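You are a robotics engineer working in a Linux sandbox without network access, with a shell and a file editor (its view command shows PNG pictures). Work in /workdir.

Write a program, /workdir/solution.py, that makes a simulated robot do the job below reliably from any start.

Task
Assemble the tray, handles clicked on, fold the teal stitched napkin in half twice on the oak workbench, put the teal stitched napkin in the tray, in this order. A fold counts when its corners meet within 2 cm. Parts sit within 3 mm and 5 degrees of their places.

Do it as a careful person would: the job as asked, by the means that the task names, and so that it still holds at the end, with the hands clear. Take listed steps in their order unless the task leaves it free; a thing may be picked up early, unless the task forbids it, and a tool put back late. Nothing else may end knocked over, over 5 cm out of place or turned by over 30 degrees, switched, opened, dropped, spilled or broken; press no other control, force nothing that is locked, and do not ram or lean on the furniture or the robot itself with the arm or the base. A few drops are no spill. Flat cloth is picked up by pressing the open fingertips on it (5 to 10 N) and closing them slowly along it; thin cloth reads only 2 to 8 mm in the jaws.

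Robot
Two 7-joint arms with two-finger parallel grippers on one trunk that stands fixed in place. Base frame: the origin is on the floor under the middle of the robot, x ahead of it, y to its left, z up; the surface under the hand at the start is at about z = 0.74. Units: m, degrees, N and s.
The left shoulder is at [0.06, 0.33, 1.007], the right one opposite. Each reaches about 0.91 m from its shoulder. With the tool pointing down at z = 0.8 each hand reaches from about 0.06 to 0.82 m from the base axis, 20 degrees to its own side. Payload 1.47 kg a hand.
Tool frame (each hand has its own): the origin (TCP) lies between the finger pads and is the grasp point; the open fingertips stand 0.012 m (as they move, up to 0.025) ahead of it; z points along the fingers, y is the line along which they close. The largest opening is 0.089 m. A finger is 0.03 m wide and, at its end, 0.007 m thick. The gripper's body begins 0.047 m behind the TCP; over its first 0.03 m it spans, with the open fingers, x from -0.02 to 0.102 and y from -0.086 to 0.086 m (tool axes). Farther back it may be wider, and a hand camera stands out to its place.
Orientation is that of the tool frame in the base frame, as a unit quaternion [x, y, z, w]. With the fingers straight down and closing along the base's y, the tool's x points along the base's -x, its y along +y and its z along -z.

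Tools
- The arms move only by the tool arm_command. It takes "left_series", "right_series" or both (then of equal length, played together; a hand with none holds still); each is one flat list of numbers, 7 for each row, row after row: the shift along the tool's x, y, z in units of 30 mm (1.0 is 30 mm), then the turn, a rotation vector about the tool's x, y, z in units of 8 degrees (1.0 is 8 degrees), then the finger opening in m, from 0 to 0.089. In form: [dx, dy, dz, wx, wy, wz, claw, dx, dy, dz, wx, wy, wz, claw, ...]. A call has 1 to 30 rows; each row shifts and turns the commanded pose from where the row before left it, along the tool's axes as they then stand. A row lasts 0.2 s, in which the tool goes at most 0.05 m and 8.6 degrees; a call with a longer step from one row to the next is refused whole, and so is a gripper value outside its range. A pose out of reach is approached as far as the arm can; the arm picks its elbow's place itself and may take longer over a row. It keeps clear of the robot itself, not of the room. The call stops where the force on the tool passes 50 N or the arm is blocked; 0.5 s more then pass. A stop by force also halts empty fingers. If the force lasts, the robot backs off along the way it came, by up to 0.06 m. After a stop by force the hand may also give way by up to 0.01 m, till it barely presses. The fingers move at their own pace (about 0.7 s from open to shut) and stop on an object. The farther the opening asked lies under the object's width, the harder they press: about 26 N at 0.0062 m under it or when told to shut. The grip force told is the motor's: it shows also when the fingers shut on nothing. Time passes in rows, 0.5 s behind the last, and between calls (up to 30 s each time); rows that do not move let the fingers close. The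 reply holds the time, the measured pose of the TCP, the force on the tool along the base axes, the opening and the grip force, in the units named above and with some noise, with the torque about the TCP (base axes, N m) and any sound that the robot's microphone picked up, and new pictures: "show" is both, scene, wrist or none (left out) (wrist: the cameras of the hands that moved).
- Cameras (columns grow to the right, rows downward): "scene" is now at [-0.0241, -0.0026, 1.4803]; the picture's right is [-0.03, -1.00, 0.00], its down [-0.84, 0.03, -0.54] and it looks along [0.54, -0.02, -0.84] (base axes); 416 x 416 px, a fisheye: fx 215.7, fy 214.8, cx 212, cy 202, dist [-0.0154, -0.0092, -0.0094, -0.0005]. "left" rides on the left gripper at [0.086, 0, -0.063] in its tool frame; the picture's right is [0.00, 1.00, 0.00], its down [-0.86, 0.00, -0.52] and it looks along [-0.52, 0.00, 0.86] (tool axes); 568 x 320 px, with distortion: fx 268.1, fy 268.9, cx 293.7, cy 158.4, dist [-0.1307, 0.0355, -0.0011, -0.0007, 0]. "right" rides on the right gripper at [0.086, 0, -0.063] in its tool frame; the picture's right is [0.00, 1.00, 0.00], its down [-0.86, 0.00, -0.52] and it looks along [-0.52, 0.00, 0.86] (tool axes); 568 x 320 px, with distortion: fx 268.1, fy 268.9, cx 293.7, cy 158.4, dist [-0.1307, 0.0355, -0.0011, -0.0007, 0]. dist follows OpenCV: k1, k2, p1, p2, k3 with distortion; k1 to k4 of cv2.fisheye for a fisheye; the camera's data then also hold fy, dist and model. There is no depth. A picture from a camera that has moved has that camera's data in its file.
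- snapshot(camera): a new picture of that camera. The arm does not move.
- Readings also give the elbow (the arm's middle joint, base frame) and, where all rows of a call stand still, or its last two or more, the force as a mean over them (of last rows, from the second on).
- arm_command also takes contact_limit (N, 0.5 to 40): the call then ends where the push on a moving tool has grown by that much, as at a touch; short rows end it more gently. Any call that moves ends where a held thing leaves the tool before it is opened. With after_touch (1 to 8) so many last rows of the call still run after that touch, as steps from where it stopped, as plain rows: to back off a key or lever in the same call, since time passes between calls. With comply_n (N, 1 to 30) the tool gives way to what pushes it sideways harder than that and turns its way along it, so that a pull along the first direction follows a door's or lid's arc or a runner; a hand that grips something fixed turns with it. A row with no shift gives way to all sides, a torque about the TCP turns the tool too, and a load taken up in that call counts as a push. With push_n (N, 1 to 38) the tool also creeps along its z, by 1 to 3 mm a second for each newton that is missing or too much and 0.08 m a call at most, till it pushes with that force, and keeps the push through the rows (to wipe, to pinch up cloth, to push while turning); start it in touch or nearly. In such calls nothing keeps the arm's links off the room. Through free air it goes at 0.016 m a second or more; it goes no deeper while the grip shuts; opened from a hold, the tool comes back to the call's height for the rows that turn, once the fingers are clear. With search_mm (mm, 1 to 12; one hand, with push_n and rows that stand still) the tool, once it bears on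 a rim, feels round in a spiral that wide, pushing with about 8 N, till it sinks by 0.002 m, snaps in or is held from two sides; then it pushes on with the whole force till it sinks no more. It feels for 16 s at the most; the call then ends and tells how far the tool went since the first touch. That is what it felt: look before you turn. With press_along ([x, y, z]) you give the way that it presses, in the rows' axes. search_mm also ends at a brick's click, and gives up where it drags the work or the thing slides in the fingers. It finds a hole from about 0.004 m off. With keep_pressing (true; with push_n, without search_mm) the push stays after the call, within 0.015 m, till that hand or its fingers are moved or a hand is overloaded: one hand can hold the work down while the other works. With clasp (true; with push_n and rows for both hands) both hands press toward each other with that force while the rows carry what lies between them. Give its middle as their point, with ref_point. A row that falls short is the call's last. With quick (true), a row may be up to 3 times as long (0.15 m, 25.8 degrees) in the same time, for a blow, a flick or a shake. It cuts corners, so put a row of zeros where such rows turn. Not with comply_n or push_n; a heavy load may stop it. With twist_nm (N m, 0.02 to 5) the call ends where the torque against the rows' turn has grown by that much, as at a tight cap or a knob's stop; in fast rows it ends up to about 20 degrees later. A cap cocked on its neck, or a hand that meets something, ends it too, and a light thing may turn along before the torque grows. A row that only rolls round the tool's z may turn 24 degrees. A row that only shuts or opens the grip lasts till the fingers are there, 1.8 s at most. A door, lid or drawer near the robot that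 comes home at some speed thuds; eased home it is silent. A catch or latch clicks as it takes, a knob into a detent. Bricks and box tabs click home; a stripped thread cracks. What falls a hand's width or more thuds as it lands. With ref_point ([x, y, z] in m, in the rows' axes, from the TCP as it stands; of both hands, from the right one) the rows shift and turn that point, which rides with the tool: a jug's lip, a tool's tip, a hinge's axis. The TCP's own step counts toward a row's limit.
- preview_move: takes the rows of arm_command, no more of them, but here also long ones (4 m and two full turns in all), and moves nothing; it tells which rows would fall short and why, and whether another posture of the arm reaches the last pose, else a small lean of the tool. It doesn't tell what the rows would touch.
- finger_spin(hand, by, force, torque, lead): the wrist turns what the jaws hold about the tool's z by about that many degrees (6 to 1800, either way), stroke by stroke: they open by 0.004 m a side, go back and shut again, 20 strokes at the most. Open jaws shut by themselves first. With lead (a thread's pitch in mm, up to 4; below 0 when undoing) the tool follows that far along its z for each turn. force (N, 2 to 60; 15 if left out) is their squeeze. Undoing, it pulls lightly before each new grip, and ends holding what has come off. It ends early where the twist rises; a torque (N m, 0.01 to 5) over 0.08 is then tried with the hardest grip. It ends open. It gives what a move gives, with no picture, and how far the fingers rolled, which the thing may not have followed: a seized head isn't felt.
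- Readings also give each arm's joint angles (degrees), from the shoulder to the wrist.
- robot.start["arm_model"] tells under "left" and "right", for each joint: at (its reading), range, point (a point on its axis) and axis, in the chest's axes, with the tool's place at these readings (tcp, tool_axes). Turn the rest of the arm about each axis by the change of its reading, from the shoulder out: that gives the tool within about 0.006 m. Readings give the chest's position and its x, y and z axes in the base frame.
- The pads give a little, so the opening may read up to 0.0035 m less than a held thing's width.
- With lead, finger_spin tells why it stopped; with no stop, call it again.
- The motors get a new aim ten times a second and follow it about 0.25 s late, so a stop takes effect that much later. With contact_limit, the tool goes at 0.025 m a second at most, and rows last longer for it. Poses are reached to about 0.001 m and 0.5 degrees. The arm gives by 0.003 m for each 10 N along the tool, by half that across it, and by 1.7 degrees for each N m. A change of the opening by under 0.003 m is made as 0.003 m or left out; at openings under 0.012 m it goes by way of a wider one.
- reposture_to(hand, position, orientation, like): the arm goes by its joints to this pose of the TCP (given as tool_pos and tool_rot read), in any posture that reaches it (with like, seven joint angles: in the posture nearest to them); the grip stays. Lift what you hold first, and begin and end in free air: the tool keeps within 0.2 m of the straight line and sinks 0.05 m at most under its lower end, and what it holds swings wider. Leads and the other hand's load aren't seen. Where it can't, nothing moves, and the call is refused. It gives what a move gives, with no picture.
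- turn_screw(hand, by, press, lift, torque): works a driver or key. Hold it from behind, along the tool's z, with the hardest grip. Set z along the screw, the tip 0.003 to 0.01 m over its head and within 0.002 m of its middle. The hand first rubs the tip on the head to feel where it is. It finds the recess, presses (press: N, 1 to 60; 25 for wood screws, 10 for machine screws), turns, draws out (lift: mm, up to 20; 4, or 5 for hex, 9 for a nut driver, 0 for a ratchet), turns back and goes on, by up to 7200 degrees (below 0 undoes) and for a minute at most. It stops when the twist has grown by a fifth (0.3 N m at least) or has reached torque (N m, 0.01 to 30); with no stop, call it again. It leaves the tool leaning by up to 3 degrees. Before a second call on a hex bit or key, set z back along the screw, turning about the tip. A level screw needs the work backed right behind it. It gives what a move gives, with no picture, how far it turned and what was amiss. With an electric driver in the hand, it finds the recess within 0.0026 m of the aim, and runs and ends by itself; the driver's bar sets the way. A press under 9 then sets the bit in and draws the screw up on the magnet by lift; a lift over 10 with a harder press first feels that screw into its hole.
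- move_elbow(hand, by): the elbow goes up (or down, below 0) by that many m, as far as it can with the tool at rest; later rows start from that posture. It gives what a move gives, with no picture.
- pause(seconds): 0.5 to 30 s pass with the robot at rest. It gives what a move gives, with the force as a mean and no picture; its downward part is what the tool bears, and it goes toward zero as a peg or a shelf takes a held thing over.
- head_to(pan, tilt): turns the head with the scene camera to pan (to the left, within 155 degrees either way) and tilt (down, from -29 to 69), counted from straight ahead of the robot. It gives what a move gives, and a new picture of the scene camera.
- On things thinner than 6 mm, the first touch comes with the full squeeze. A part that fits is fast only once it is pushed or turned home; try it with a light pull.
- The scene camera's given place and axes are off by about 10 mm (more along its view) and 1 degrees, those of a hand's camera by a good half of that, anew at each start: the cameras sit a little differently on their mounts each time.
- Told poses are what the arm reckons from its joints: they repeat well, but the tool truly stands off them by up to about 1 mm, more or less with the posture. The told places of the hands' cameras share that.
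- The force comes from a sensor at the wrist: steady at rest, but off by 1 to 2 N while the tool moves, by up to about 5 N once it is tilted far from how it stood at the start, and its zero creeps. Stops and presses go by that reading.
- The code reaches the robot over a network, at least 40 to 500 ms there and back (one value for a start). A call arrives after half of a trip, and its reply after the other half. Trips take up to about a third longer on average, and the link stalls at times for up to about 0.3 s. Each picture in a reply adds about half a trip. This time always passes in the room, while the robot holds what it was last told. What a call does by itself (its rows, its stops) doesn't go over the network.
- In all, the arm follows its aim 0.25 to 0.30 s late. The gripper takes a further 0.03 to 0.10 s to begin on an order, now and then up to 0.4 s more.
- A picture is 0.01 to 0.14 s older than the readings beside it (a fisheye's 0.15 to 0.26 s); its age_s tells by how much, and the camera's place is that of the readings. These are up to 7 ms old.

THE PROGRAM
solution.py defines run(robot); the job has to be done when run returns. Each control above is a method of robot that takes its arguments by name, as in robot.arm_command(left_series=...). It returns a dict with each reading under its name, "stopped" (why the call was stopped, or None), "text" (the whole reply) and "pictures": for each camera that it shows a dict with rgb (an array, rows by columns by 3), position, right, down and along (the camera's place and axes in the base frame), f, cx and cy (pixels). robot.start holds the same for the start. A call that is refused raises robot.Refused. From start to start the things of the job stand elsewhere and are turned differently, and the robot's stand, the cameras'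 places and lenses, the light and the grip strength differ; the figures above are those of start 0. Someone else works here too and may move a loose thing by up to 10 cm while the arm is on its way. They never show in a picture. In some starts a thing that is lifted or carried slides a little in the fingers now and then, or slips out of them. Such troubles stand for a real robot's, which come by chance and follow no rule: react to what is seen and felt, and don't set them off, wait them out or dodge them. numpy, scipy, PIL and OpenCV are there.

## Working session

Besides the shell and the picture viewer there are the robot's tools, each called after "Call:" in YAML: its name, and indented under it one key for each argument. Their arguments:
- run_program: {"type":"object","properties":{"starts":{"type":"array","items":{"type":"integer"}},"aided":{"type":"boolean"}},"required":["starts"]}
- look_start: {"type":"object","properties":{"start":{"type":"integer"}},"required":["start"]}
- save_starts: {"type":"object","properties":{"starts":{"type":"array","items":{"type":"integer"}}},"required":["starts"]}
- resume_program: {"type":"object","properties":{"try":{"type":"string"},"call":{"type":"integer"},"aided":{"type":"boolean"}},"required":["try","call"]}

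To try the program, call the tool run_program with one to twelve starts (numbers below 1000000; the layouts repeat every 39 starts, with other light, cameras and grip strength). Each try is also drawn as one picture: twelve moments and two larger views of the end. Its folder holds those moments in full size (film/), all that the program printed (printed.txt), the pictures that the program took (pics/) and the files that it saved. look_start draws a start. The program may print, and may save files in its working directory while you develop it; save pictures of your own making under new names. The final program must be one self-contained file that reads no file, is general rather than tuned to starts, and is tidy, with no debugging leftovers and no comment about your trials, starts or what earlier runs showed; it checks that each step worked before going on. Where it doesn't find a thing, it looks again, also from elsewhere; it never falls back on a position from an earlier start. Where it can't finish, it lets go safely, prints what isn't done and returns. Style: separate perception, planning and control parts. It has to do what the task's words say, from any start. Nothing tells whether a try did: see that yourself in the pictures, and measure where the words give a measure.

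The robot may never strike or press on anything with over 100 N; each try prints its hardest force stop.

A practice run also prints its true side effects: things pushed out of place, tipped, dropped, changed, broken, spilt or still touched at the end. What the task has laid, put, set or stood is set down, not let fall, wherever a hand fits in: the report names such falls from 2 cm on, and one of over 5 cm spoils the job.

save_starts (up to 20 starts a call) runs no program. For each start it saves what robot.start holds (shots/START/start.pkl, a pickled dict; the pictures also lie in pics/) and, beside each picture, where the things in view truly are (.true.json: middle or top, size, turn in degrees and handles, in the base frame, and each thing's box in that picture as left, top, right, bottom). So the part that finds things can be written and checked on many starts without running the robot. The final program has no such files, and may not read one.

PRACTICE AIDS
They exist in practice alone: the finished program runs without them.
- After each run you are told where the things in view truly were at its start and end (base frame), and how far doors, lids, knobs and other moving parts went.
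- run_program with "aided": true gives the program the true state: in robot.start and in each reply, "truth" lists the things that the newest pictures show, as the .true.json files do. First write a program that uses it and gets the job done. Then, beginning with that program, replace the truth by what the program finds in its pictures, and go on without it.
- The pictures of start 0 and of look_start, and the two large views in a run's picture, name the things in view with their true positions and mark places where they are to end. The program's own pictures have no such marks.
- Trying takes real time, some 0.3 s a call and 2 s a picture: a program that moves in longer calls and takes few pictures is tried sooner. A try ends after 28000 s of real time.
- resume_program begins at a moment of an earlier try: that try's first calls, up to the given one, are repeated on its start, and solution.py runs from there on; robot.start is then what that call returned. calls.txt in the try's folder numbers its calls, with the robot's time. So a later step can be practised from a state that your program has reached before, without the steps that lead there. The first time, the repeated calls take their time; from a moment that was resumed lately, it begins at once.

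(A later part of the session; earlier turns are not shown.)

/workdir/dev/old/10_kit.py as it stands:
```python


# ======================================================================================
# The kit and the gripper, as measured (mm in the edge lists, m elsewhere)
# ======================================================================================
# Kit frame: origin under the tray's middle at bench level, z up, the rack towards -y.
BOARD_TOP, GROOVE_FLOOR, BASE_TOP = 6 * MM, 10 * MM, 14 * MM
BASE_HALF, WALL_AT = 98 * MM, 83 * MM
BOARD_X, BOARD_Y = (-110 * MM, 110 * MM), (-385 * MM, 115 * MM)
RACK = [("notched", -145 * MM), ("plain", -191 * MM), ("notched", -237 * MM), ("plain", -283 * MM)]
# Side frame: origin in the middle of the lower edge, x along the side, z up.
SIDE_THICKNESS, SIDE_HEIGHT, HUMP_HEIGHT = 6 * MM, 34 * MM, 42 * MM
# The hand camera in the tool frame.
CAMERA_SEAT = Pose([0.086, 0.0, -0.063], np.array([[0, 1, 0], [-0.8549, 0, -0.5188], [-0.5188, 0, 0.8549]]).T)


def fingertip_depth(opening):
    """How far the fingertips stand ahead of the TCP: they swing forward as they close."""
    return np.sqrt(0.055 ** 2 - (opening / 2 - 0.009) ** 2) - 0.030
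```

```bash
cd /workdir && wc -l src/*.py dev/devtools.py && cat src/00_head.py src/10_kit.py
```

```text
  160 src/00_head.py
  101 src/10_kit.py
  216 src/20_camera.py
  340 src/30_find.py
  230 src/40_plan.py
  205 src/50_control.py
  368 src/60_tray.py
   13 src/90_run.py
   79 dev/devtools.py
 1712 total
"""Assemble the napkin tray, click its handles on, fold the napkin twice and lay it in the tray.

Lengths are in metres and angles in degrees; the outlines of parts are listed in millimetres.
"""
import functools
import itertools

import cv2
import numpy as np
from scipy.ndimage import map_coordinates
from scipy.optimize import least_squares
from scipy.spatial.transform import Rotation

MM = 0.001
X, Y, Z = np.eye(3)
RANDOM = np.random.default_rng(0)


class Failed(Exception):
    """The job cannot go on."""


class Mishap(Exception):
    """One attempt at a step went wrong; the step may be tried again."""


# ======================================================================================
# Geometry
# ======================================================================================
def length(v):
    return np.linalg.norm(v, axis=-1)


def unit(v):
    return np.asarray(v, float) / np.maximum(length(v), 1e-12)[..., None]


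def rotation(vector):
    return cv2.Rodrigues(np.asarray(vector, float))[0]


def rotation_vector(matrix):
    return Rotation.from_matrix(matrix).as_rotvec()


def turn(axis, degrees):
    return rotation(unit(axis) * np.radians(degrees))


def wrap(degrees):
    return (degrees + 180.0) % 360.0 - 180.0


def heading(v):
    return np.degrees(np.arctan2(v[1], v[0]))


def direction(degrees):
    return np.array([np.cos(np.radians(degrees)), np.sin(np.radians(degrees)), 0.0])


def angle_between(a, b):
    return np.degrees(np.arccos(np.clip(unit(a) @ unit(b), -1.0, 1.0)))


def at_level(point, z):
    return np.array([point[0], point[1], z])


class Pose:
    """A rigid frame: position p and axes R (columns)."""

    def __init__(self, p=(0, 0, 0), R=np.eye(3)):
        self.p, self.R = np.array(p, float), np.array(R, float)

    def __matmul__(self, other):
        return Pose(self.p + self.R @ other.p, self.R @ other.R)

    def __call__(self, points):
        return np.asarray(points, float) @ self.R.T + self.p

    def inv(self):
        return Pose(-self.R.T @ self.p, self.R.T)

    def shifted(self, shift):
        return Pose(self.p + shift, self.R)

    def raised(self, height):
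        return self.shifted(Z * height)

    def turned(self, axis, degrees, about=None):
        about = self.p if about is None else about
        R = turn(axis, degrees)
        return Pose(about + R @ (self.p - about), R @ self.R)

    def nudged(self, six):
        """This pose after a small shift and turn given in its own axes."""
        return self @ Pose(six[:3], rotation(six[3:6]))

    def reversed(self):
        """This pose turned half round about its own z."""
        return Pose(self.p, self.R * [-1, -1, 1])

    def upright(self):
        return Pose(self.p, turn(Z, self.yaw))

    @property
    def yaw(self):
        return heading(self.R[:, 0])

    @property
    def tilt(self):
        return angle_between(self.R[:, 2], Z)


def tool_axes(facing, pitch=0.0):
    """Fingers down, the camera's side towards `facing`; pitch swings the fingertips that way."""
    return turn(Z, facing) @ np.diag([1.0, -1.0, -1.0]) @ turn(Y, pitch)


class Box:
    """A solid block between two corners (mm) of a frame."""

    def __init__(self, frame, corner, opposite):
        corner, opposite = np.array(corner) * MM, np.array(opposite) * MM
        self.pose, self.half = frame @ Pose((corner + opposite) / 2), np.abs(opposite - corner) / 2
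        self.to_own, extent = self.pose.inv(), np.abs(self.pose.R) @ self.half
        self.low, self.high = self.pose.p - extent, self.pose.p + extent

    def distance(self, points):
        """How far the points are outside the block; below zero inside it."""
        excess = np.abs(self.to_own(points)) - self.half
        return length(np.maximum(excess, 0.0)) + np.minimum(excess.max(-1), 0.0)

    def hides(self, eye, points):
        start = self.to_own(eye)
        step = self.to_own(points) - start
        step[np.abs(step) < 1e-9] = 1e-9
        near, far = (-self.half - start) / step, (self.half - start) / step
        enter, leave = np.minimum(near, far).max(-1), np.maximum(near, far).min(-1)
        return (enter < leave) & (enter > 0) & ((1 - enter) * length(step) > 2 * MM)

    def skin(self, spacing):
        ticks = [np.linspace(-h, h, int(np.ceil(2 * h / spacing)) + 1) for h in self.half]
        grid = np.stack(np.meshgrid(*ticks), -1).reshape(-1, 3)
        return self.pose(grid[(np.abs(grid) > self.half - 1e-9).any(1)])


def hidden_by(boxes, eye, points):
    hidden = np.zeros(np.shape(points)[:-1], bool)
    for box in boxes:
        hidden |= box.hides(eye, points)
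    return hidden


def keeps_clear(points, boxes, margin):
    """Whether all the points are at least the margin away from all the boxes."""
    low, high = points.min(0) - margin, points.max(0) + margin
    return not any((box.low < high).all() and (box.high > low).all() and box.distance(points).min() < margin
                   for box in boxes)


# ======================================================================================
# Models of the gripper and of the tray kit
# ======================================================================================
BENCH_LEVEL = 0.74
WIDE_OPEN = 0.089
CAMERA_SEAT = Pose([0.086, 0.0, -0.063], np.array([[0, 1, 0], [-0.8549, 0, -0.5188], [-0.5188, 0, 0.8549]]).T)


def fingertip_depth(opening):
    """How far the fingertips stand ahead of the TCP: they swing forward as they close."""
    return np.sqrt(0.055 ** 2 - (opening / 2 - 0.009) ** 2) - 0.030


def finger_boxes(tool, opening):
    tip, inner = fingertip_depth(opening) / MM, opening / 2 / MM
    steps = [(15, 7, tip, tip - 17), (15, 11.5, tip - 17, tip - 40), (17, 25, tip - 40, tip - 57), (19, 38, tip - 57, -47)]
    return [Box(tool, (-half, side * inner, front), (half, side * (inner + thickness), back))
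            for half, thickness, front, back in steps for side in (-1, 1)]


def body_boxes(tool):
    return [Box(tool, (-20, -86, -47), (20, 86, -77)), Box(tool, (20, -50, -47), (106, 50, -90)),
            Box(tool, (-48, -60, -77), (55, 60, -270))]


@functools.lru_cache(maxsize=64)
def gripper_outline(opening):
    """Points on the gripper's surface, in the tool frame."""
    return np.concatenate([box.skin(5 * MM) for box in finger_boxes(Pose(), opening)]
                          + [box.skin(20 * MM) for box in body_boxes(Pose())])


class Part:
    """A side or a handle. Its frame: the middle of its lower edge, x along it, z up."""

    SHAPES = {
        "plain side": [((-98, -3, 0), (98, 3, 34))],
        "notched side": [((-98, -3, 0), (98, 3, 34)), ((22.5, -3, 34), (46, 3, 42)), ((-46, -3, 34), (-22.5, 3, 42))],
        "handle": [((-22, -5, 0), (22, 5, 14)), ((14.5, -2.5, 14), (19.5, 2.5, 33)),
                   ((-19.5, -2.5, 14), (-14.5, 2.5, 33)), ((-17, -2.5, 30.5), (17, 2.5, 35.5))]}

    def __init__(self, kind, pose, place=None):
        self.kind, self.pose, self.place = kind, pose, place
        self.fitted = self.held = False
        self.outline = np.concatenate([box.skin(6 * MM) for box in self.boxes(Pose())])
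        self.thickness = 10 * MM if kind == "handle" else 6 * MM
        self.centre = Z * 17 * MM

    def boxes(self, pose=None):
        return [Box(pose or self.pose, *corners) for corners in self.SHAPES[self.kind]]

    @property
    def middle(self):
        return self.pose(self.centre)


class Kit:
    """The parts board with all that is on it. Its frame: under the tray's middle, the rack towards -y."""

    BOARD, BASE = ((-110, -385, 0), (110, 115, 6)), ((-106, -106, 6), (106, 106, 14))
    RACK, LEVELS = (-145, -191, -237, -283), (0, 6, 10, 14)
    FLOOR, WALL_AT, WALL_TOP = 14 * MM, 83 * MM, 44 * MM
    SEATS = (Pose([0, 0.083, 0.034]), Pose([0, -0.083, 0.034]))

    def __init__(self, pose):
        self.pose, self.handles = pose, []
        orders = [("plain side", self.RACK[1], 90), ("plain side", self.RACK[3], -90),
                  ("notched side", self.RACK[0], 180), ("notched side", self.RACK[2], 0)]
        self.sides = [Part(kind, pose @ Pose([0, y * MM, 6 * MM]),
                           Pose(R=turn(Z, yaw)) @ Pose([0, -self.WALL_AT, 10 * MM])) for kind, y, yaw in orders]

    @property
    def level(self):
        return self.pose.p[2]

    @property
    def parts(self):
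        return self.sides + self.handles

    def move_to(self, pose):
        """Take a new estimate of the frame; what rests on the board goes with it."""
        board, change, self.pose = Box(self.pose, *self.BOARD), pose @ self.pose.inv(), pose
        for part in self.parts:
            if not part.held and board.distance(at_level(part.middle, self.level)) < 5 * MM:
                part.pose = change @ part.pose

    def floors(self):
        bench = Box(Pose([0, 0, self.level]), (-2000, -2000, -200), (2000, 2000, 0))
        return [bench, Box(self.pose, *self.BOARD), Box(self.pose, *self.BASE)]

    def uprights(self, without=None):
        blocks = [((47 * a, y + 3.6 * b, 6), (63 * a, y + 8.8 * b, 18))
                  for y in self.RACK for a in (-1, 1) for b in (-1, 1)]
        pegs = [((32 * a, -338, 6), (64 * a, -332, 22)) for a in (-1, 1)]
        return ([Box(self.pose, *corners) for corners in blocks + pegs]
                + [box for part in self.parts if part is not without for box in part.boxes()])

    def solids(self, without=None):
        return self.floors() + self.uprights(without)
```

```bash
cd /workdir && cat src/50_control.py
```

```text
# ======================================================================================
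# Control
# ======================================================================================
class Link:
    """The robot's controls, and what it last told."""

    def __init__(self, robot):
        self.robot, self.readings, self.arms = robot, dict(robot.start), []

    def call(self, control, **arguments):
        try:
            reply = getattr(self.robot, control)(**arguments)
        except self.robot.Refused as refusal:
            raise Mishap(f"{control} was refused: {refusal}") from None
        self.readings.update(reply)
        for arm in self.arms:
            arm.follow_load(reply["stopped"] or "")
        return reply

    def play(self, rows_of, **options):
        """Run each hand's rows, all together. Tells whether they ended at a touch."""
        count = len(next(iter(rows_of.values())))
        for first in range(0, count, 30):
            series = {f"{arm.hand}_series": np.ravel(rows[first:first + 30]).tolist() for arm, rows in rows_of.items()}
            reply = self.call("arm_command", **series, **options)
            stopped = reply["stopped"] or ""
            if "as much as was asked" in stopped:
                return True
            if stopped:
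                raise Mishap(stopped)
        return False

    def move(self, goals_of, step=0.045, rest=0, **options):
        """Take each hand through its goals, in step with the other."""
        paths = {arm: [arm.pose] for arm in goals_of}
        for goals in zip(*goals_of.values()):
            count = max(len(arm.reach.between(paths[arm][-1], goal, step)) for arm, goal in zip(paths, goals))
            for arm, goal in zip(paths, goals):
                paths[arm] += arm.reach.between(paths[arm][-1], goal, step, count)
        touched = self.play({arm: arm.rows(path) + arm.still(rest) for arm, path in paths.items()}, **options)
        if not touched and "push_n" not in options and not all(arm.is_at(path[-1]) for arm, path in paths.items()):
            raise FellShort("the arm fell short of a pose")
        return touched


class FellShort(Mishap):
    pass


class Arm:
    """One arm with its gripper and its camera."""

    def __init__(self, link, hand):
        self.link, self.hand = link, hand
        self.reach, self.lens = Reach(link.readings, hand), Lens()
        self.opening = min(WIDE_OPEN, self.width)
        self.load = self.grasp = None
        link.arms.append(self)

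    def read(self, name):
        return self.link.readings[f"{self.hand}_{name}"]

    @property
    def pose(self):
        return Pose(self.read("tool_pos"), Rotation.from_quat(self.read("tool_rot")).as_matrix())

    @property
    def force(self):
        return np.array(self.read("force"))

    @property
    def width(self):
        return self.read("grip_width")

    @property
    def is_wound_up(self):
        return abs(self.read("joint angles")[2]) > 60

    def is_at(self, goal):
        return length(goal.p - self.pose.p) < 0.012 and length(rotation_vector(goal.R @ self.pose.R.T)) < 0.06

    def boxes(self):
        return finger_boxes(self.pose, self.width) + body_boxes(self.pose)

    def outline(self):
        """Points on the gripper and on the part that it holds, in the tool frame."""
        points = gripper_outline(round(max(self.opening, self.width), 3))
        return np.r_[points, self.grasp.tool.inv()(self.load.outline)] if self.load else points

    def take_load(self, part, grasp):
        self.load, self.grasp, part.held = part, grasp, True

    def give_up_load(self):
        part, self.load = self.load, None
        part.held = any(arm.load is part for arm in self.link.arms)

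    def follow_load(self, stopped):
        """Keep the held part's pose up to date, and notice when it is gone."""
        if self.load:
            part = self.load
            part.pose = self.pose @ self.grasp.tool.inv()
            if "left the tool" in stopped or self.width < self.grasp.width / 2:
                self.give_up_load()
                raise Mishap(f"a {part.kind} slipped out of the fingers")

    def rows(self, path):
        changes = [a.inv() @ b for a, b in zip(path, path[1:])]
        return [[*(change.p / 0.03), *(np.degrees(rotation_vector(change.R)) / 8.0), self.opening] for change in changes]

    def still(self, count):
        return [[0.0] * 6 + [self.opening]] * count

    def move(self, *goals, **options):
        return self.link.move({self: goals}, **options)

    def line_up(self, goal):
        """Go to the goal and take out what is left of the error across the bench."""
        for _ in range(3):
            self.move(goal, step=0.012, rest=2)
            if np.abs(goal.p - self.pose.p)[:2].max() < 0.55 * MM:
                break

    def feel_towards(self, goal, force, step=3 * MM):
        """Go slowly towards the goal; tells whether the tool touched something on the way."""
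        return self.move(goal, step=step, contact_limit=force)

    def press_down(self, force, *goals, rest=4, step=0.5 * MM):
        """Push straight down with the force, while sliding through the goals if there are any."""
        self.move(*goals, step=step, rest=rest, push_n=force, press_along=(self.pose.R.T @ -Z).tolist())

    def grip(self, opening):
        self.opening = float(np.clip(opening, 0.0, WIDE_OPEN))
        self.link.play({self: self.still(1)})

    def reposture(self, goal):
        """Go to the pose with the elbow up and the wrist in the middle of its range."""
        like = np.clip(self.reach.angles(goal), *self.reach.limits.T)
        self.link.call("reposture_to", hand=self.hand, position=goal.p.tolist(),
                       orientation=Rotation.from_matrix(goal.R).as_quat().tolist(), like=like.tolist())

    def look(self):
        picture = self.link.call("snapshot", camera=self.hand)["pictures"][self.hand]
        return View(picture, self.lens, self.width)


class Workplace:
    """Both arms and the head at the bench, with what is known to stand on it."""

    def __init__(self, robot):
        self.link = Link(robot)
        self.left, self.right = Arm(self.link, "left"), Arm(self.link, "right")
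        self.head_lens, self.kit = Lens(), None

    def other(self, arm):
        return self.right if arm is self.left else self.left

    def solids(self, without=None):
        return self.kit.solids(without) if self.kit else []

    def parking(self, arm):
        return Pose([0.48, 0.52 * np.sign(arm.reach.shoulder[1]), BENCH_LEVEL + 0.24], tool_axes(0))

    def park(self, arm):
        self.travel(arm, self.parking(arm))

    def travel(self, arm, goal, rest=0):
        """Go to the goal clear of everything."""
        solids = self.solids(arm.load) + self.other(arm).boxes()
        if not arm.load and arm.is_wound_up:
            self.unwind(arm)
        try:
            arm.move(*plan_route(arm.reach, arm.pose, goal, arm.outline(), solids), rest=rest)
        except FellShort:
            if not arm.load:
                self.unwind(arm)
            arm.move(*plan_route(arm.reach, arm.pose, goal, arm.outline(), solids), rest=rest)

    def unwind(self, arm):
        """Rise into free air and bring the elbow back up."""
        high = Pose(at_level(arm.pose.p, max(arm.pose.p[2], BENCH_LEVEL + 0.2)), arm.pose.R)
        try:
            arm.move(high)
        except FellShort:
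            pass
        outward = at_level(arm.pose.p - arm.reach.shoulder, 0.0)
        above = arm.reach.shoulder + unit(outward) * np.clip(length(outward), 0.4, 0.6)
        arm.reposture(Pose(at_level(above, high.p[2]), tool_axes(heading(outward))))

    def look_at(self, arm, target, distance, facing=None, slant=0.0, aside=0.0):
        facing = heading(target - arm.reach.shoulder) if facing is None else facing
        arm.opening = arm.opening if arm.load else WIDE_OPEN
        pose = plan_view(arm.reach, arm.outline(), self.solids(arm.load), target, distance, facing, slant, aside)
        self.travel(arm, pose, rest=2)
        return arm.look()

    def look_twice(self, arm, target, distance, facing=None, slant=0.0):
        """Two views of the target, from its left and its right."""
        return [self.look_at(arm, target, distance, facing, slant, way * 0.27 * distance) for way in (-1, 1)]

    def overview(self, pan=0.0, tilt=55.0):
        self.link.call("head_to", pan=pan, tilt=tilt)
        self.link.call("pause", seconds=0.5)
        return View(self.link.call("snapshot", camera="scene")["pictures"]["scene"], self.head_lens)
```

```bash
cd /workdir && cat src/60_tray.py
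```

```text
# ======================================================================================
# The job: keeping track of the kit
# ======================================================================================
class Scout:
    """Finds the kit and its parts with the right hand's camera, and finds them again when they have moved."""

    def __init__(self, place):
        self.place, self.arm = place, place.right
        self.bench = None

    @property
    def kit(self):
        return self.place.kit

    def find_kit(self, attempt):
        self.place.park(self.arm)
        view = self.place.overview(pan=(-5, -25, 15)[attempt % 3])
        pose = spot_kit(view, np.array([0.68, -0.05, 0.0]), 0.3, np.arange(-180.0, 180.0, 4.0))
        if pose is None:
            raise Mishap("the tray kit is not in sight")
        self.place.kit, self.bench = Kit(pose), free_bench(view, BENCH_LEVEL)
        middle, ahead = pose(Z * Kit.FLOOR), heading(pose.p - self.arm.reach.shoulder)
        views = [self.place.look_at(self.arm, middle, distance, ahead + turned, slant)
                 for distance, turned, slant in ((0.29, -100, -20), (0.2, -20, -10), (0.24, 70, 0))]
        pose, share = calibrate(views, self.kit, (30, 30, 0.25, 5))
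        if share < 0.5:
            raise Mishap("the tray's base was not made out")
        self.place.kit = Kit(pose)

    def calibrate_left(self, attempt):
        left = self.place.left
        self.place.park(self.arm)
        middle, ahead = self.kit.pose(Z * Kit.FLOOR), heading(self.kit.pose.p - left.reach.shoulder)
        views = [self.place.look_at(left, middle, distance, ahead + turned + 10 * attempt, slant)
                 for distance, turned, slant in ((0.3, 35, 5), (0.2, -25, -10))]
        self.place.park(left)
        pose, share = calibrate(views, self.kit, (0.3, 0.3, 0.1, 0.1))
        if share < 0.5 or length(pose.p - self.kit.pose.p) > 4 * MM:
            self.find_kit(attempt)
            raise Mishap("the left hand did not make out the tray's base")

    def track_tray(self, views, radius=7 * MM):
        """Update the tray's place from these views; tells whether they show it about where it was."""
        pose, share = fit_tray(views, self.kit, radius)
        if share > 0.6:
            self.kit.move_to(pose)
        return share > 0.6

    def locate_tray(self):
        for attempt in range(3):
            views = self.place.look_twice(self.arm, self.kit.pose(Z * Kit.FLOOR), 0.26)
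            if self.track_tray(views, 0.02):
                return
            self.place.park(self.arm)
            view = self.place.overview(pan=(-5, -25, 15)[attempt])
            pose = spot_kit(view, self.kit.pose.p, 0.2, self.kit.pose.yaw + np.arange(-60.0, 61.0, 2.0))
            if pose:
                self.kit.move_to(pose)
                self.bench = free_bench(view, BENCH_LEVEL)
        raise Mishap("the tray is not in sight")

    def is_in_tray(self, part):
        return np.abs(self.kit.pose.inv()(part.middle)[:2]).max() < 0.1

    def locate(self, part):
        measure, search = ((self.measure_handle, self.search_for_handle) if part.kind == "handle"
                           else (self.measure_side, self.search_for_side))
        if not measure(part):
            believed = self.kit.pose
            self.locate_tray()
            if length(self.kit.pose.p - believed.p) < 5 * MM or not measure(part):
                search(part)

    def measure_side(self, side):
        """Look along the top of a side that stands; tells whether it was found."""
        if side.pose.tilt > 25 or side.pose.p[2] > self.kit.level + 0.035:
            return False
        top = side.pose(Z * 0.034)
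        outward = heading(top - self.arm.reach.shoulder)
        facing = min((side.pose.yaw, side.pose.yaw + 180), key=lambda f: abs(wrap(f - outward)))
        views = self.place.look_twice(self.arm, top, 0.21, facing, -5)
        if self.is_in_tray(side) and not self.track_tray(views):
            return False
        pose, share = fit_standing_side(views, side, self.kit)
        if share > 0.6:
            side.pose = pose
        return share > 0.6

    def search_for_side(self, side):
        """Look where the side was last, then where it may have got to."""
        lost_at = at_level(side.middle, self.kit.level)
        places = [lost_at, self.kit.pose([0.0, -0.2, 0.0]), self.kit.pose([0.0, 0.0, 0.0]), lost_at - 0.2 * X,
                  self.kit.pose([-0.2, -0.2, 0.0]), self.kit.pose([0.0, -0.45, 0.0])]
        for target in places:
            for distance in (0.36, 0.27):
                views = self.place.look_twice(self.arm, target, distance, slant=6)
                views.append(self.place.look_at(self.arm, target, distance, slant=-22))
                pose, score = find_side(views, side, self.kit)
                if score < 0.12:
                    break
                target = pose(side.centre)
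            if score > 0.2:
                side.pose = pose
                if pose.tilt < 10:
                    self.measure_side(side)
                return
        raise Mishap(f"a {side.kind} is not in sight")

    def measure_handle(self, handle, near=None):
        """Look closely at a handle from two or more sides; tells whether it was found."""
        near = handle.middle if near is None else near
        others = [other.pose for other in self.kit.handles if other is not handle]
        views = self.place.look_twice(self.arm, near, 0.19)
        if self.is_in_tray(handle):
            self.track_tray(views)
        pose = find_handle(views, near, self.kit, others, handle)
        if pose is None:
            views.append(self.place.look_at(self.arm, near, 0.19, slant=-25))
            pose = find_handle(views, near, self.kit, others, handle)
        handle.pose = pose or handle.pose
        return pose is not None

    def search_for_handle(self, handle):
        lost_at, others = handle.middle, [other for other in self.kit.handles if other is not handle]
        for shift in ((0, 0), (-0.15, 0.1), (-0.15, -0.2), (0.1, 0.15), (0.1, -0.2)):
            view = self.place.look_at(self.arm, at_level(lost_at + [*shift, 0.0], self.kit.level), 0.36)
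            for point in spot_handles(view, self.kit.level + 8 * MM):
                if all(length((point - other.middle)[:2]) > 0.04 for other in others) and self.measure_handle(handle, point):
                    return
        raise Mishap("a handle is not in sight")

    def find_handles(self):
        """Look over the board and round it until both handles are known."""
        for target, distance, turned in (((0, -0.2), 0.36, 0), ((-0.08, -0.36), 0.3, 25), ((0.08, -0.3), 0.3, -25),
                                         ((0, 0), 0.36, 0), ((-0.2, -0.15), 0.36, 0), ((0, -0.55), 0.36, 0)):
            if len(self.kit.handles) == 2:
                return
            view = self.place.look_at(self.arm, self.kit.pose([*target, 0.0]), distance, self.kit.pose.yaw + turned)
            for point in spot_handles(view, self.kit.level + 8 * MM):
                if len(self.kit.handles) < 2 and all(length((point - h.middle)[:2]) > 0.045 for h in self.kit.handles):
                    handle = Part("handle", Pose(point - Z * 17 * MM))
                    self.kit.handles.append(handle)
                    if not self.measure_handle(handle, point):
                        self.kit.handles.remove(handle)

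    def measure_grasp(self, view):
        """Correct the right hand's grasp on a handle by how that lies in the view."""
        handle = self.arm.load
        pose, share, _ = fit_handle([BrassPatch(view, handle.middle, [])], handle.pose, (1, 0.5, 1, 0.3, 3, 0.3))


# ======================================================================================
# The job: the tray
# ======================================================================================
class TrayBuilder:
    """Fits the four sides and the two handles; the right hand does the fitting."""

    ATTEMPTS = 9
    ENTRY = {"plain side": 4 * MM, "notched side": 34 * MM, "handle": 18 * MM}
    CROSS = [(0, 0), (1.2, 0), (-1.2, 0), (0, 1.2), (0, -1.2), (1.2, 1.2), (-1.2, -1.2), (1.2, -1.2), (-1.2, 1.2),
             (2.4, 0), (-2.4, 0)]
    TRIALS = {"plain side": [(0, 0), (0, 0)], "notched side": CROSS, "handle": CROSS}

    def __init__(self, place, scout):
        self.place, self.scout, self.arm, self.helper = place, scout, place.right, place.left

    @property
    def kit(self):
        return self.place.kit

    # ---- the steps --------------------------------------------------------------------
    def survey(self):
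        for arm in (self.helper, self.arm):
            arm.reposture(self.place.parking(arm))
        self.retry(self.scout.find_kit)
        self.retry(self.scout.calibrate_left)
        self.scout.find_handles()

    def fit_sides(self):
        for handle in self.kit.handles:
            self.retry(self.clear_base_of, handle)
        for side in self.kit.sides:
            self.retry(self.fit, side)

    def fit_handles(self):
        for seat in Kit.SEATS:
            self.scout.find_handles()
            loose = [handle for handle in self.kit.handles if not handle.fitted]
            if not loose:
                raise Failed("a handle was not found")
            handle = min(loose, key=lambda h: h.pose.tilt)
            handle.place = seat
            self.retry(self.fit, handle)

    def retry(self, step, *arguments):
        """Try a step until it works, setting down what is held after each mishap."""
        for attempt in range(self.ATTEMPTS):
            try:
                self.come_clear()
                return step(*arguments, attempt)
            except Mishap as mishap:
                print(f"Mishap: {mishap}.")
                reason = mishap
        raise Failed(reason)

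    def come_clear(self):
        """Empty both hands and bring the left one out of the way."""
        if self.helper.load and self.arm.load:
            self.release(self.helper)
        for arm in (self.helper, self.arm):
            if arm.load:
                self.put_aside(arm)
            if arm is self.helper and length(arm.pose.p - self.place.parking(arm).p) > 0.05:
                arm.move(arm.pose.shifted(-0.05 * arm.pose.R[:, 2]))
                self.place.park(arm)

    def clear_base_of(self, handle, attempt):
        if attempt:
            self.scout.locate(handle)
        if np.abs(self.kit.pose.inv()(handle.pose(handle.outline))[:, :2]).max(1).min() < 0.105:
            self.stand_up(handle)

    def fit(self, part, _):
        for _ in range(4):
            self.scout.locate(part)
            if self.is_home(part):
                part.fitted = True
                return
            plan = plan_fitting(self.arm.reach, part, self.kit.pose @ part.place, self.place.solids(part))
            self.insert(part, *plan) if plan else self.stand_up(part)
        raise Mishap(f"a {part.kind} did not stay in its place")

    def is_home(self, part):
        off = (self.kit.pose @ part.place).inv() @ part.pose
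        along, tilt = {"plain side": (1.6 * MM, 1.5), "notched side": (2.4 * MM, 1.5), "handle": (2.4 * MM, 8)}[part.kind]
        return np.all(np.abs(off.p) < [along, 2.2 * MM, 2 * MM]) and off.tilt < tilt and abs(off.R[1, 0]) < 0.07

    # ---- handling ---------------------------------------------------------------------
    def take(self, arm, part, grasp):
        tool = part.pose @ grasp.tool
        arm.opening = grasp.opening
        above = tool.shifted(-0.035 * tool.R[:, 2] if part.pose.tilt > 10 else Z * 0.035)
        self.place.travel(arm, above, rest=1)
        if arm.feel_towards(tool, 6, 5 * MM) and length(arm.pose.p - tool.p) > 4 * MM:
            arm.move(above)
            raise Mishap(f"the fingers met something on the way to a {part.kind}")
        arm.grip(0.0)
        if abs(arm.width - grasp.width) > 3.5 * MM:
            arm.grip(grasp.opening)
            arm.move(above)
            raise Mishap(f"the fingers missed a {part.kind}")
        off = tool.inv() @ arm.pose
        grasp.tool = grasp.tool.nudged(np.r_[off.p * [1, 0, 1], rotation_vector(off.R) * Y])
        arm.take_load(part, grasp)

    def carry(self, arm, pose):
        self.place.travel(arm, pose @ arm.grasp.tool, rest=2)

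    def set_down(self, arm, pose):
        """Lower the held part on to what is under the pose and leave it there."""
        self.carry(arm, pose.raised(0.012))
        arm.feel_towards((pose @ arm.grasp.tool).raised(-8 * MM), 3, 1.5 * MM)
        self.release(arm)

    def release(self, arm):
        arm.give_up_load()
        arm.grip(arm.grasp.opening)
        arm.move(arm.pose.raised(0.055))

    def put_aside(self, arm, axes=None):
        """Set the held part down on the free bench, turned as it is or as the axes tell."""
        part = arm.load
        laid = Pose(part.pose.p, part.pose.R if axes is None else axes)
        lowest = (laid @ arm.grasp.tool)(arm.outline())[:, 2].min()
        self.set_down(arm, laid.shifted(plan_spot(self.scout.bench, self.kit, part) - at_level(laid(part.centre), lowest)))

    def stand_up(self, part):
        """Take a part that lies and stand it on the free bench; if that can't be done in one go, lay it there."""
        grasp, passable = plan_loose_grasp(self.arm.reach, part, self.place.solids(part))
        self.take(self.arm, part, grasp)
        if not passable:
            self.put_aside(self.arm, turn(Z, 180 - heading(part.pose.R[:, 2])) @ part.pose.R)
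            return
        held, second = plan_handover(part, grasp, plan_spot(self.scout.bench, self.kit, part))
        self.carry(self.arm, held)
        self.hand_over(part, second)
        self.put_aside(self.helper, turn(Z, held.yaw))
        self.place.park(self.helper)

    def hand_over(self, part, grasp):
        """Pass the part from the right hand to the left."""
        tool = part.pose @ grasp.tool
        ready = tool.shifted(-0.06 * tool.R[:, 2])
        self.helper.opening = grasp.opening
        self.place.travel(self.helper, ready.shifted([0.0, 0.04, 0.0]))
        self.helper.move(ready, rest=2)
        if part.kind == "handle":
            views = [self.helper.look(), self.arm.look()]
            pose, share, _ = fit_handle([BrassPatch(view, part.middle, self.arm.boxes()) for view in views], part.pose)
            if share > 0.7:
                self.arm.grasp.tool, tool = pose.inv() @ self.arm.pose, pose @ grasp.tool
        self.helper.move(tool.shifted(-0.04 * tool.R[:, 2]))
        self.helper.feel_towards(tool, 6, 5 * MM)
        self.helper.grip(0.0)
        if abs(self.helper.width - grasp.width) > 3 * MM:
            self.helper.grip(grasp.opening)
            raise Mishap(f"the left hand missed a {part.kind}")
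        self.helper.take_load(part, grasp)
        self.arm.give_up_load()
        self.arm.grip(self.arm.grasp.opening)
        self.arm.move(self.arm.pose.shifted(-0.05 * self.arm.pose.R[:, 2]), self.arm.pose.shifted([0.0, -0.16, 0.08]))

    # ---- fitting ----------------------------------------------------------------------
    def insert(self, part, grasp, goal):
        """Take the part and lower it into its place; where it catches, lift it and try just beside."""
        goal, entry = self.kit.pose.inv() @ goal, self.ENTRY[part.kind]
        self.take(self.arm, part, grasp)
        self.sight(goal.raised(entry + 0.012))
        home = self.kit.pose @ goal @ grasp.tool
        for along, across in self.TRIALS[part.kind]:
            aim = home.shifted(part.pose.upright().R @ [along * MM, across * MM, 0.0])
            self.arm.line_up(aim.raised(entry + 6 * MM))
            gap = self.push_home(part, aim)
            if gap < (2 if part.kind == "handle" else 9) * MM:
                self.release(self.arm)
                return
            self.arm.move(self.arm.pose.raised(entry + 6 * MM - gap), step=0.012)
        raise Mishap(f"a {part.kind} did not go home")

    def sight(self, over):
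        """Hold the part beside where it is to enter, and measure the tray from there."""
        beside = over.shifted(-0.02 * unit(at_level(over.p, 0.0)))
        for _ in range(2):
            self.carry(self.arm, self.kit.pose @ beside)
            view = self.arm.look()
            if self.scout.track_tray([view]):
                if self.arm.load.kind == "handle":
                    self.scout.measure_grasp(view)
                return
            self.scout.locate_tray()
        self.carry(self.arm, self.kit.pose @ beside)

    def push_home(self, part, home):
        """Lower the held part as far as it goes; gives how far it stays above its place."""
        def gap():
            return self.arm.pose.p[2] - home.p[2]

        for _ in range(4):
            self.arm.feel_towards(self.arm.pose.raised(-gap() - 3 * MM), 5)
            caught_at = gap()
            on_wall = part.kind == "handle" and caught_at < 0.013
            self.arm.press_down(30 if on_wall else 8 if caught_at < 9 * MM else 5)
            if gap() < 2 * MM:
                break
            if gap() > caught_at - 2 * MM and not (caught_at < 9 * MM and self.slide_in(part.pose.upright().R[:, 1])):
                break
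        return gap()

    def slide_in(self, way):
        """Slide the held part to and fro under a light push; tells whether it sank."""
        level = self.arm.pose.p[2]
        for shift in (2, -4, 6, -8, 4):
            self.arm.press_down(3, self.arm.pose.shifted(way * shift * MM), rest=2)
            if self.arm.pose.p[2] < level - 1.5 * MM:
                return True
        return False
```

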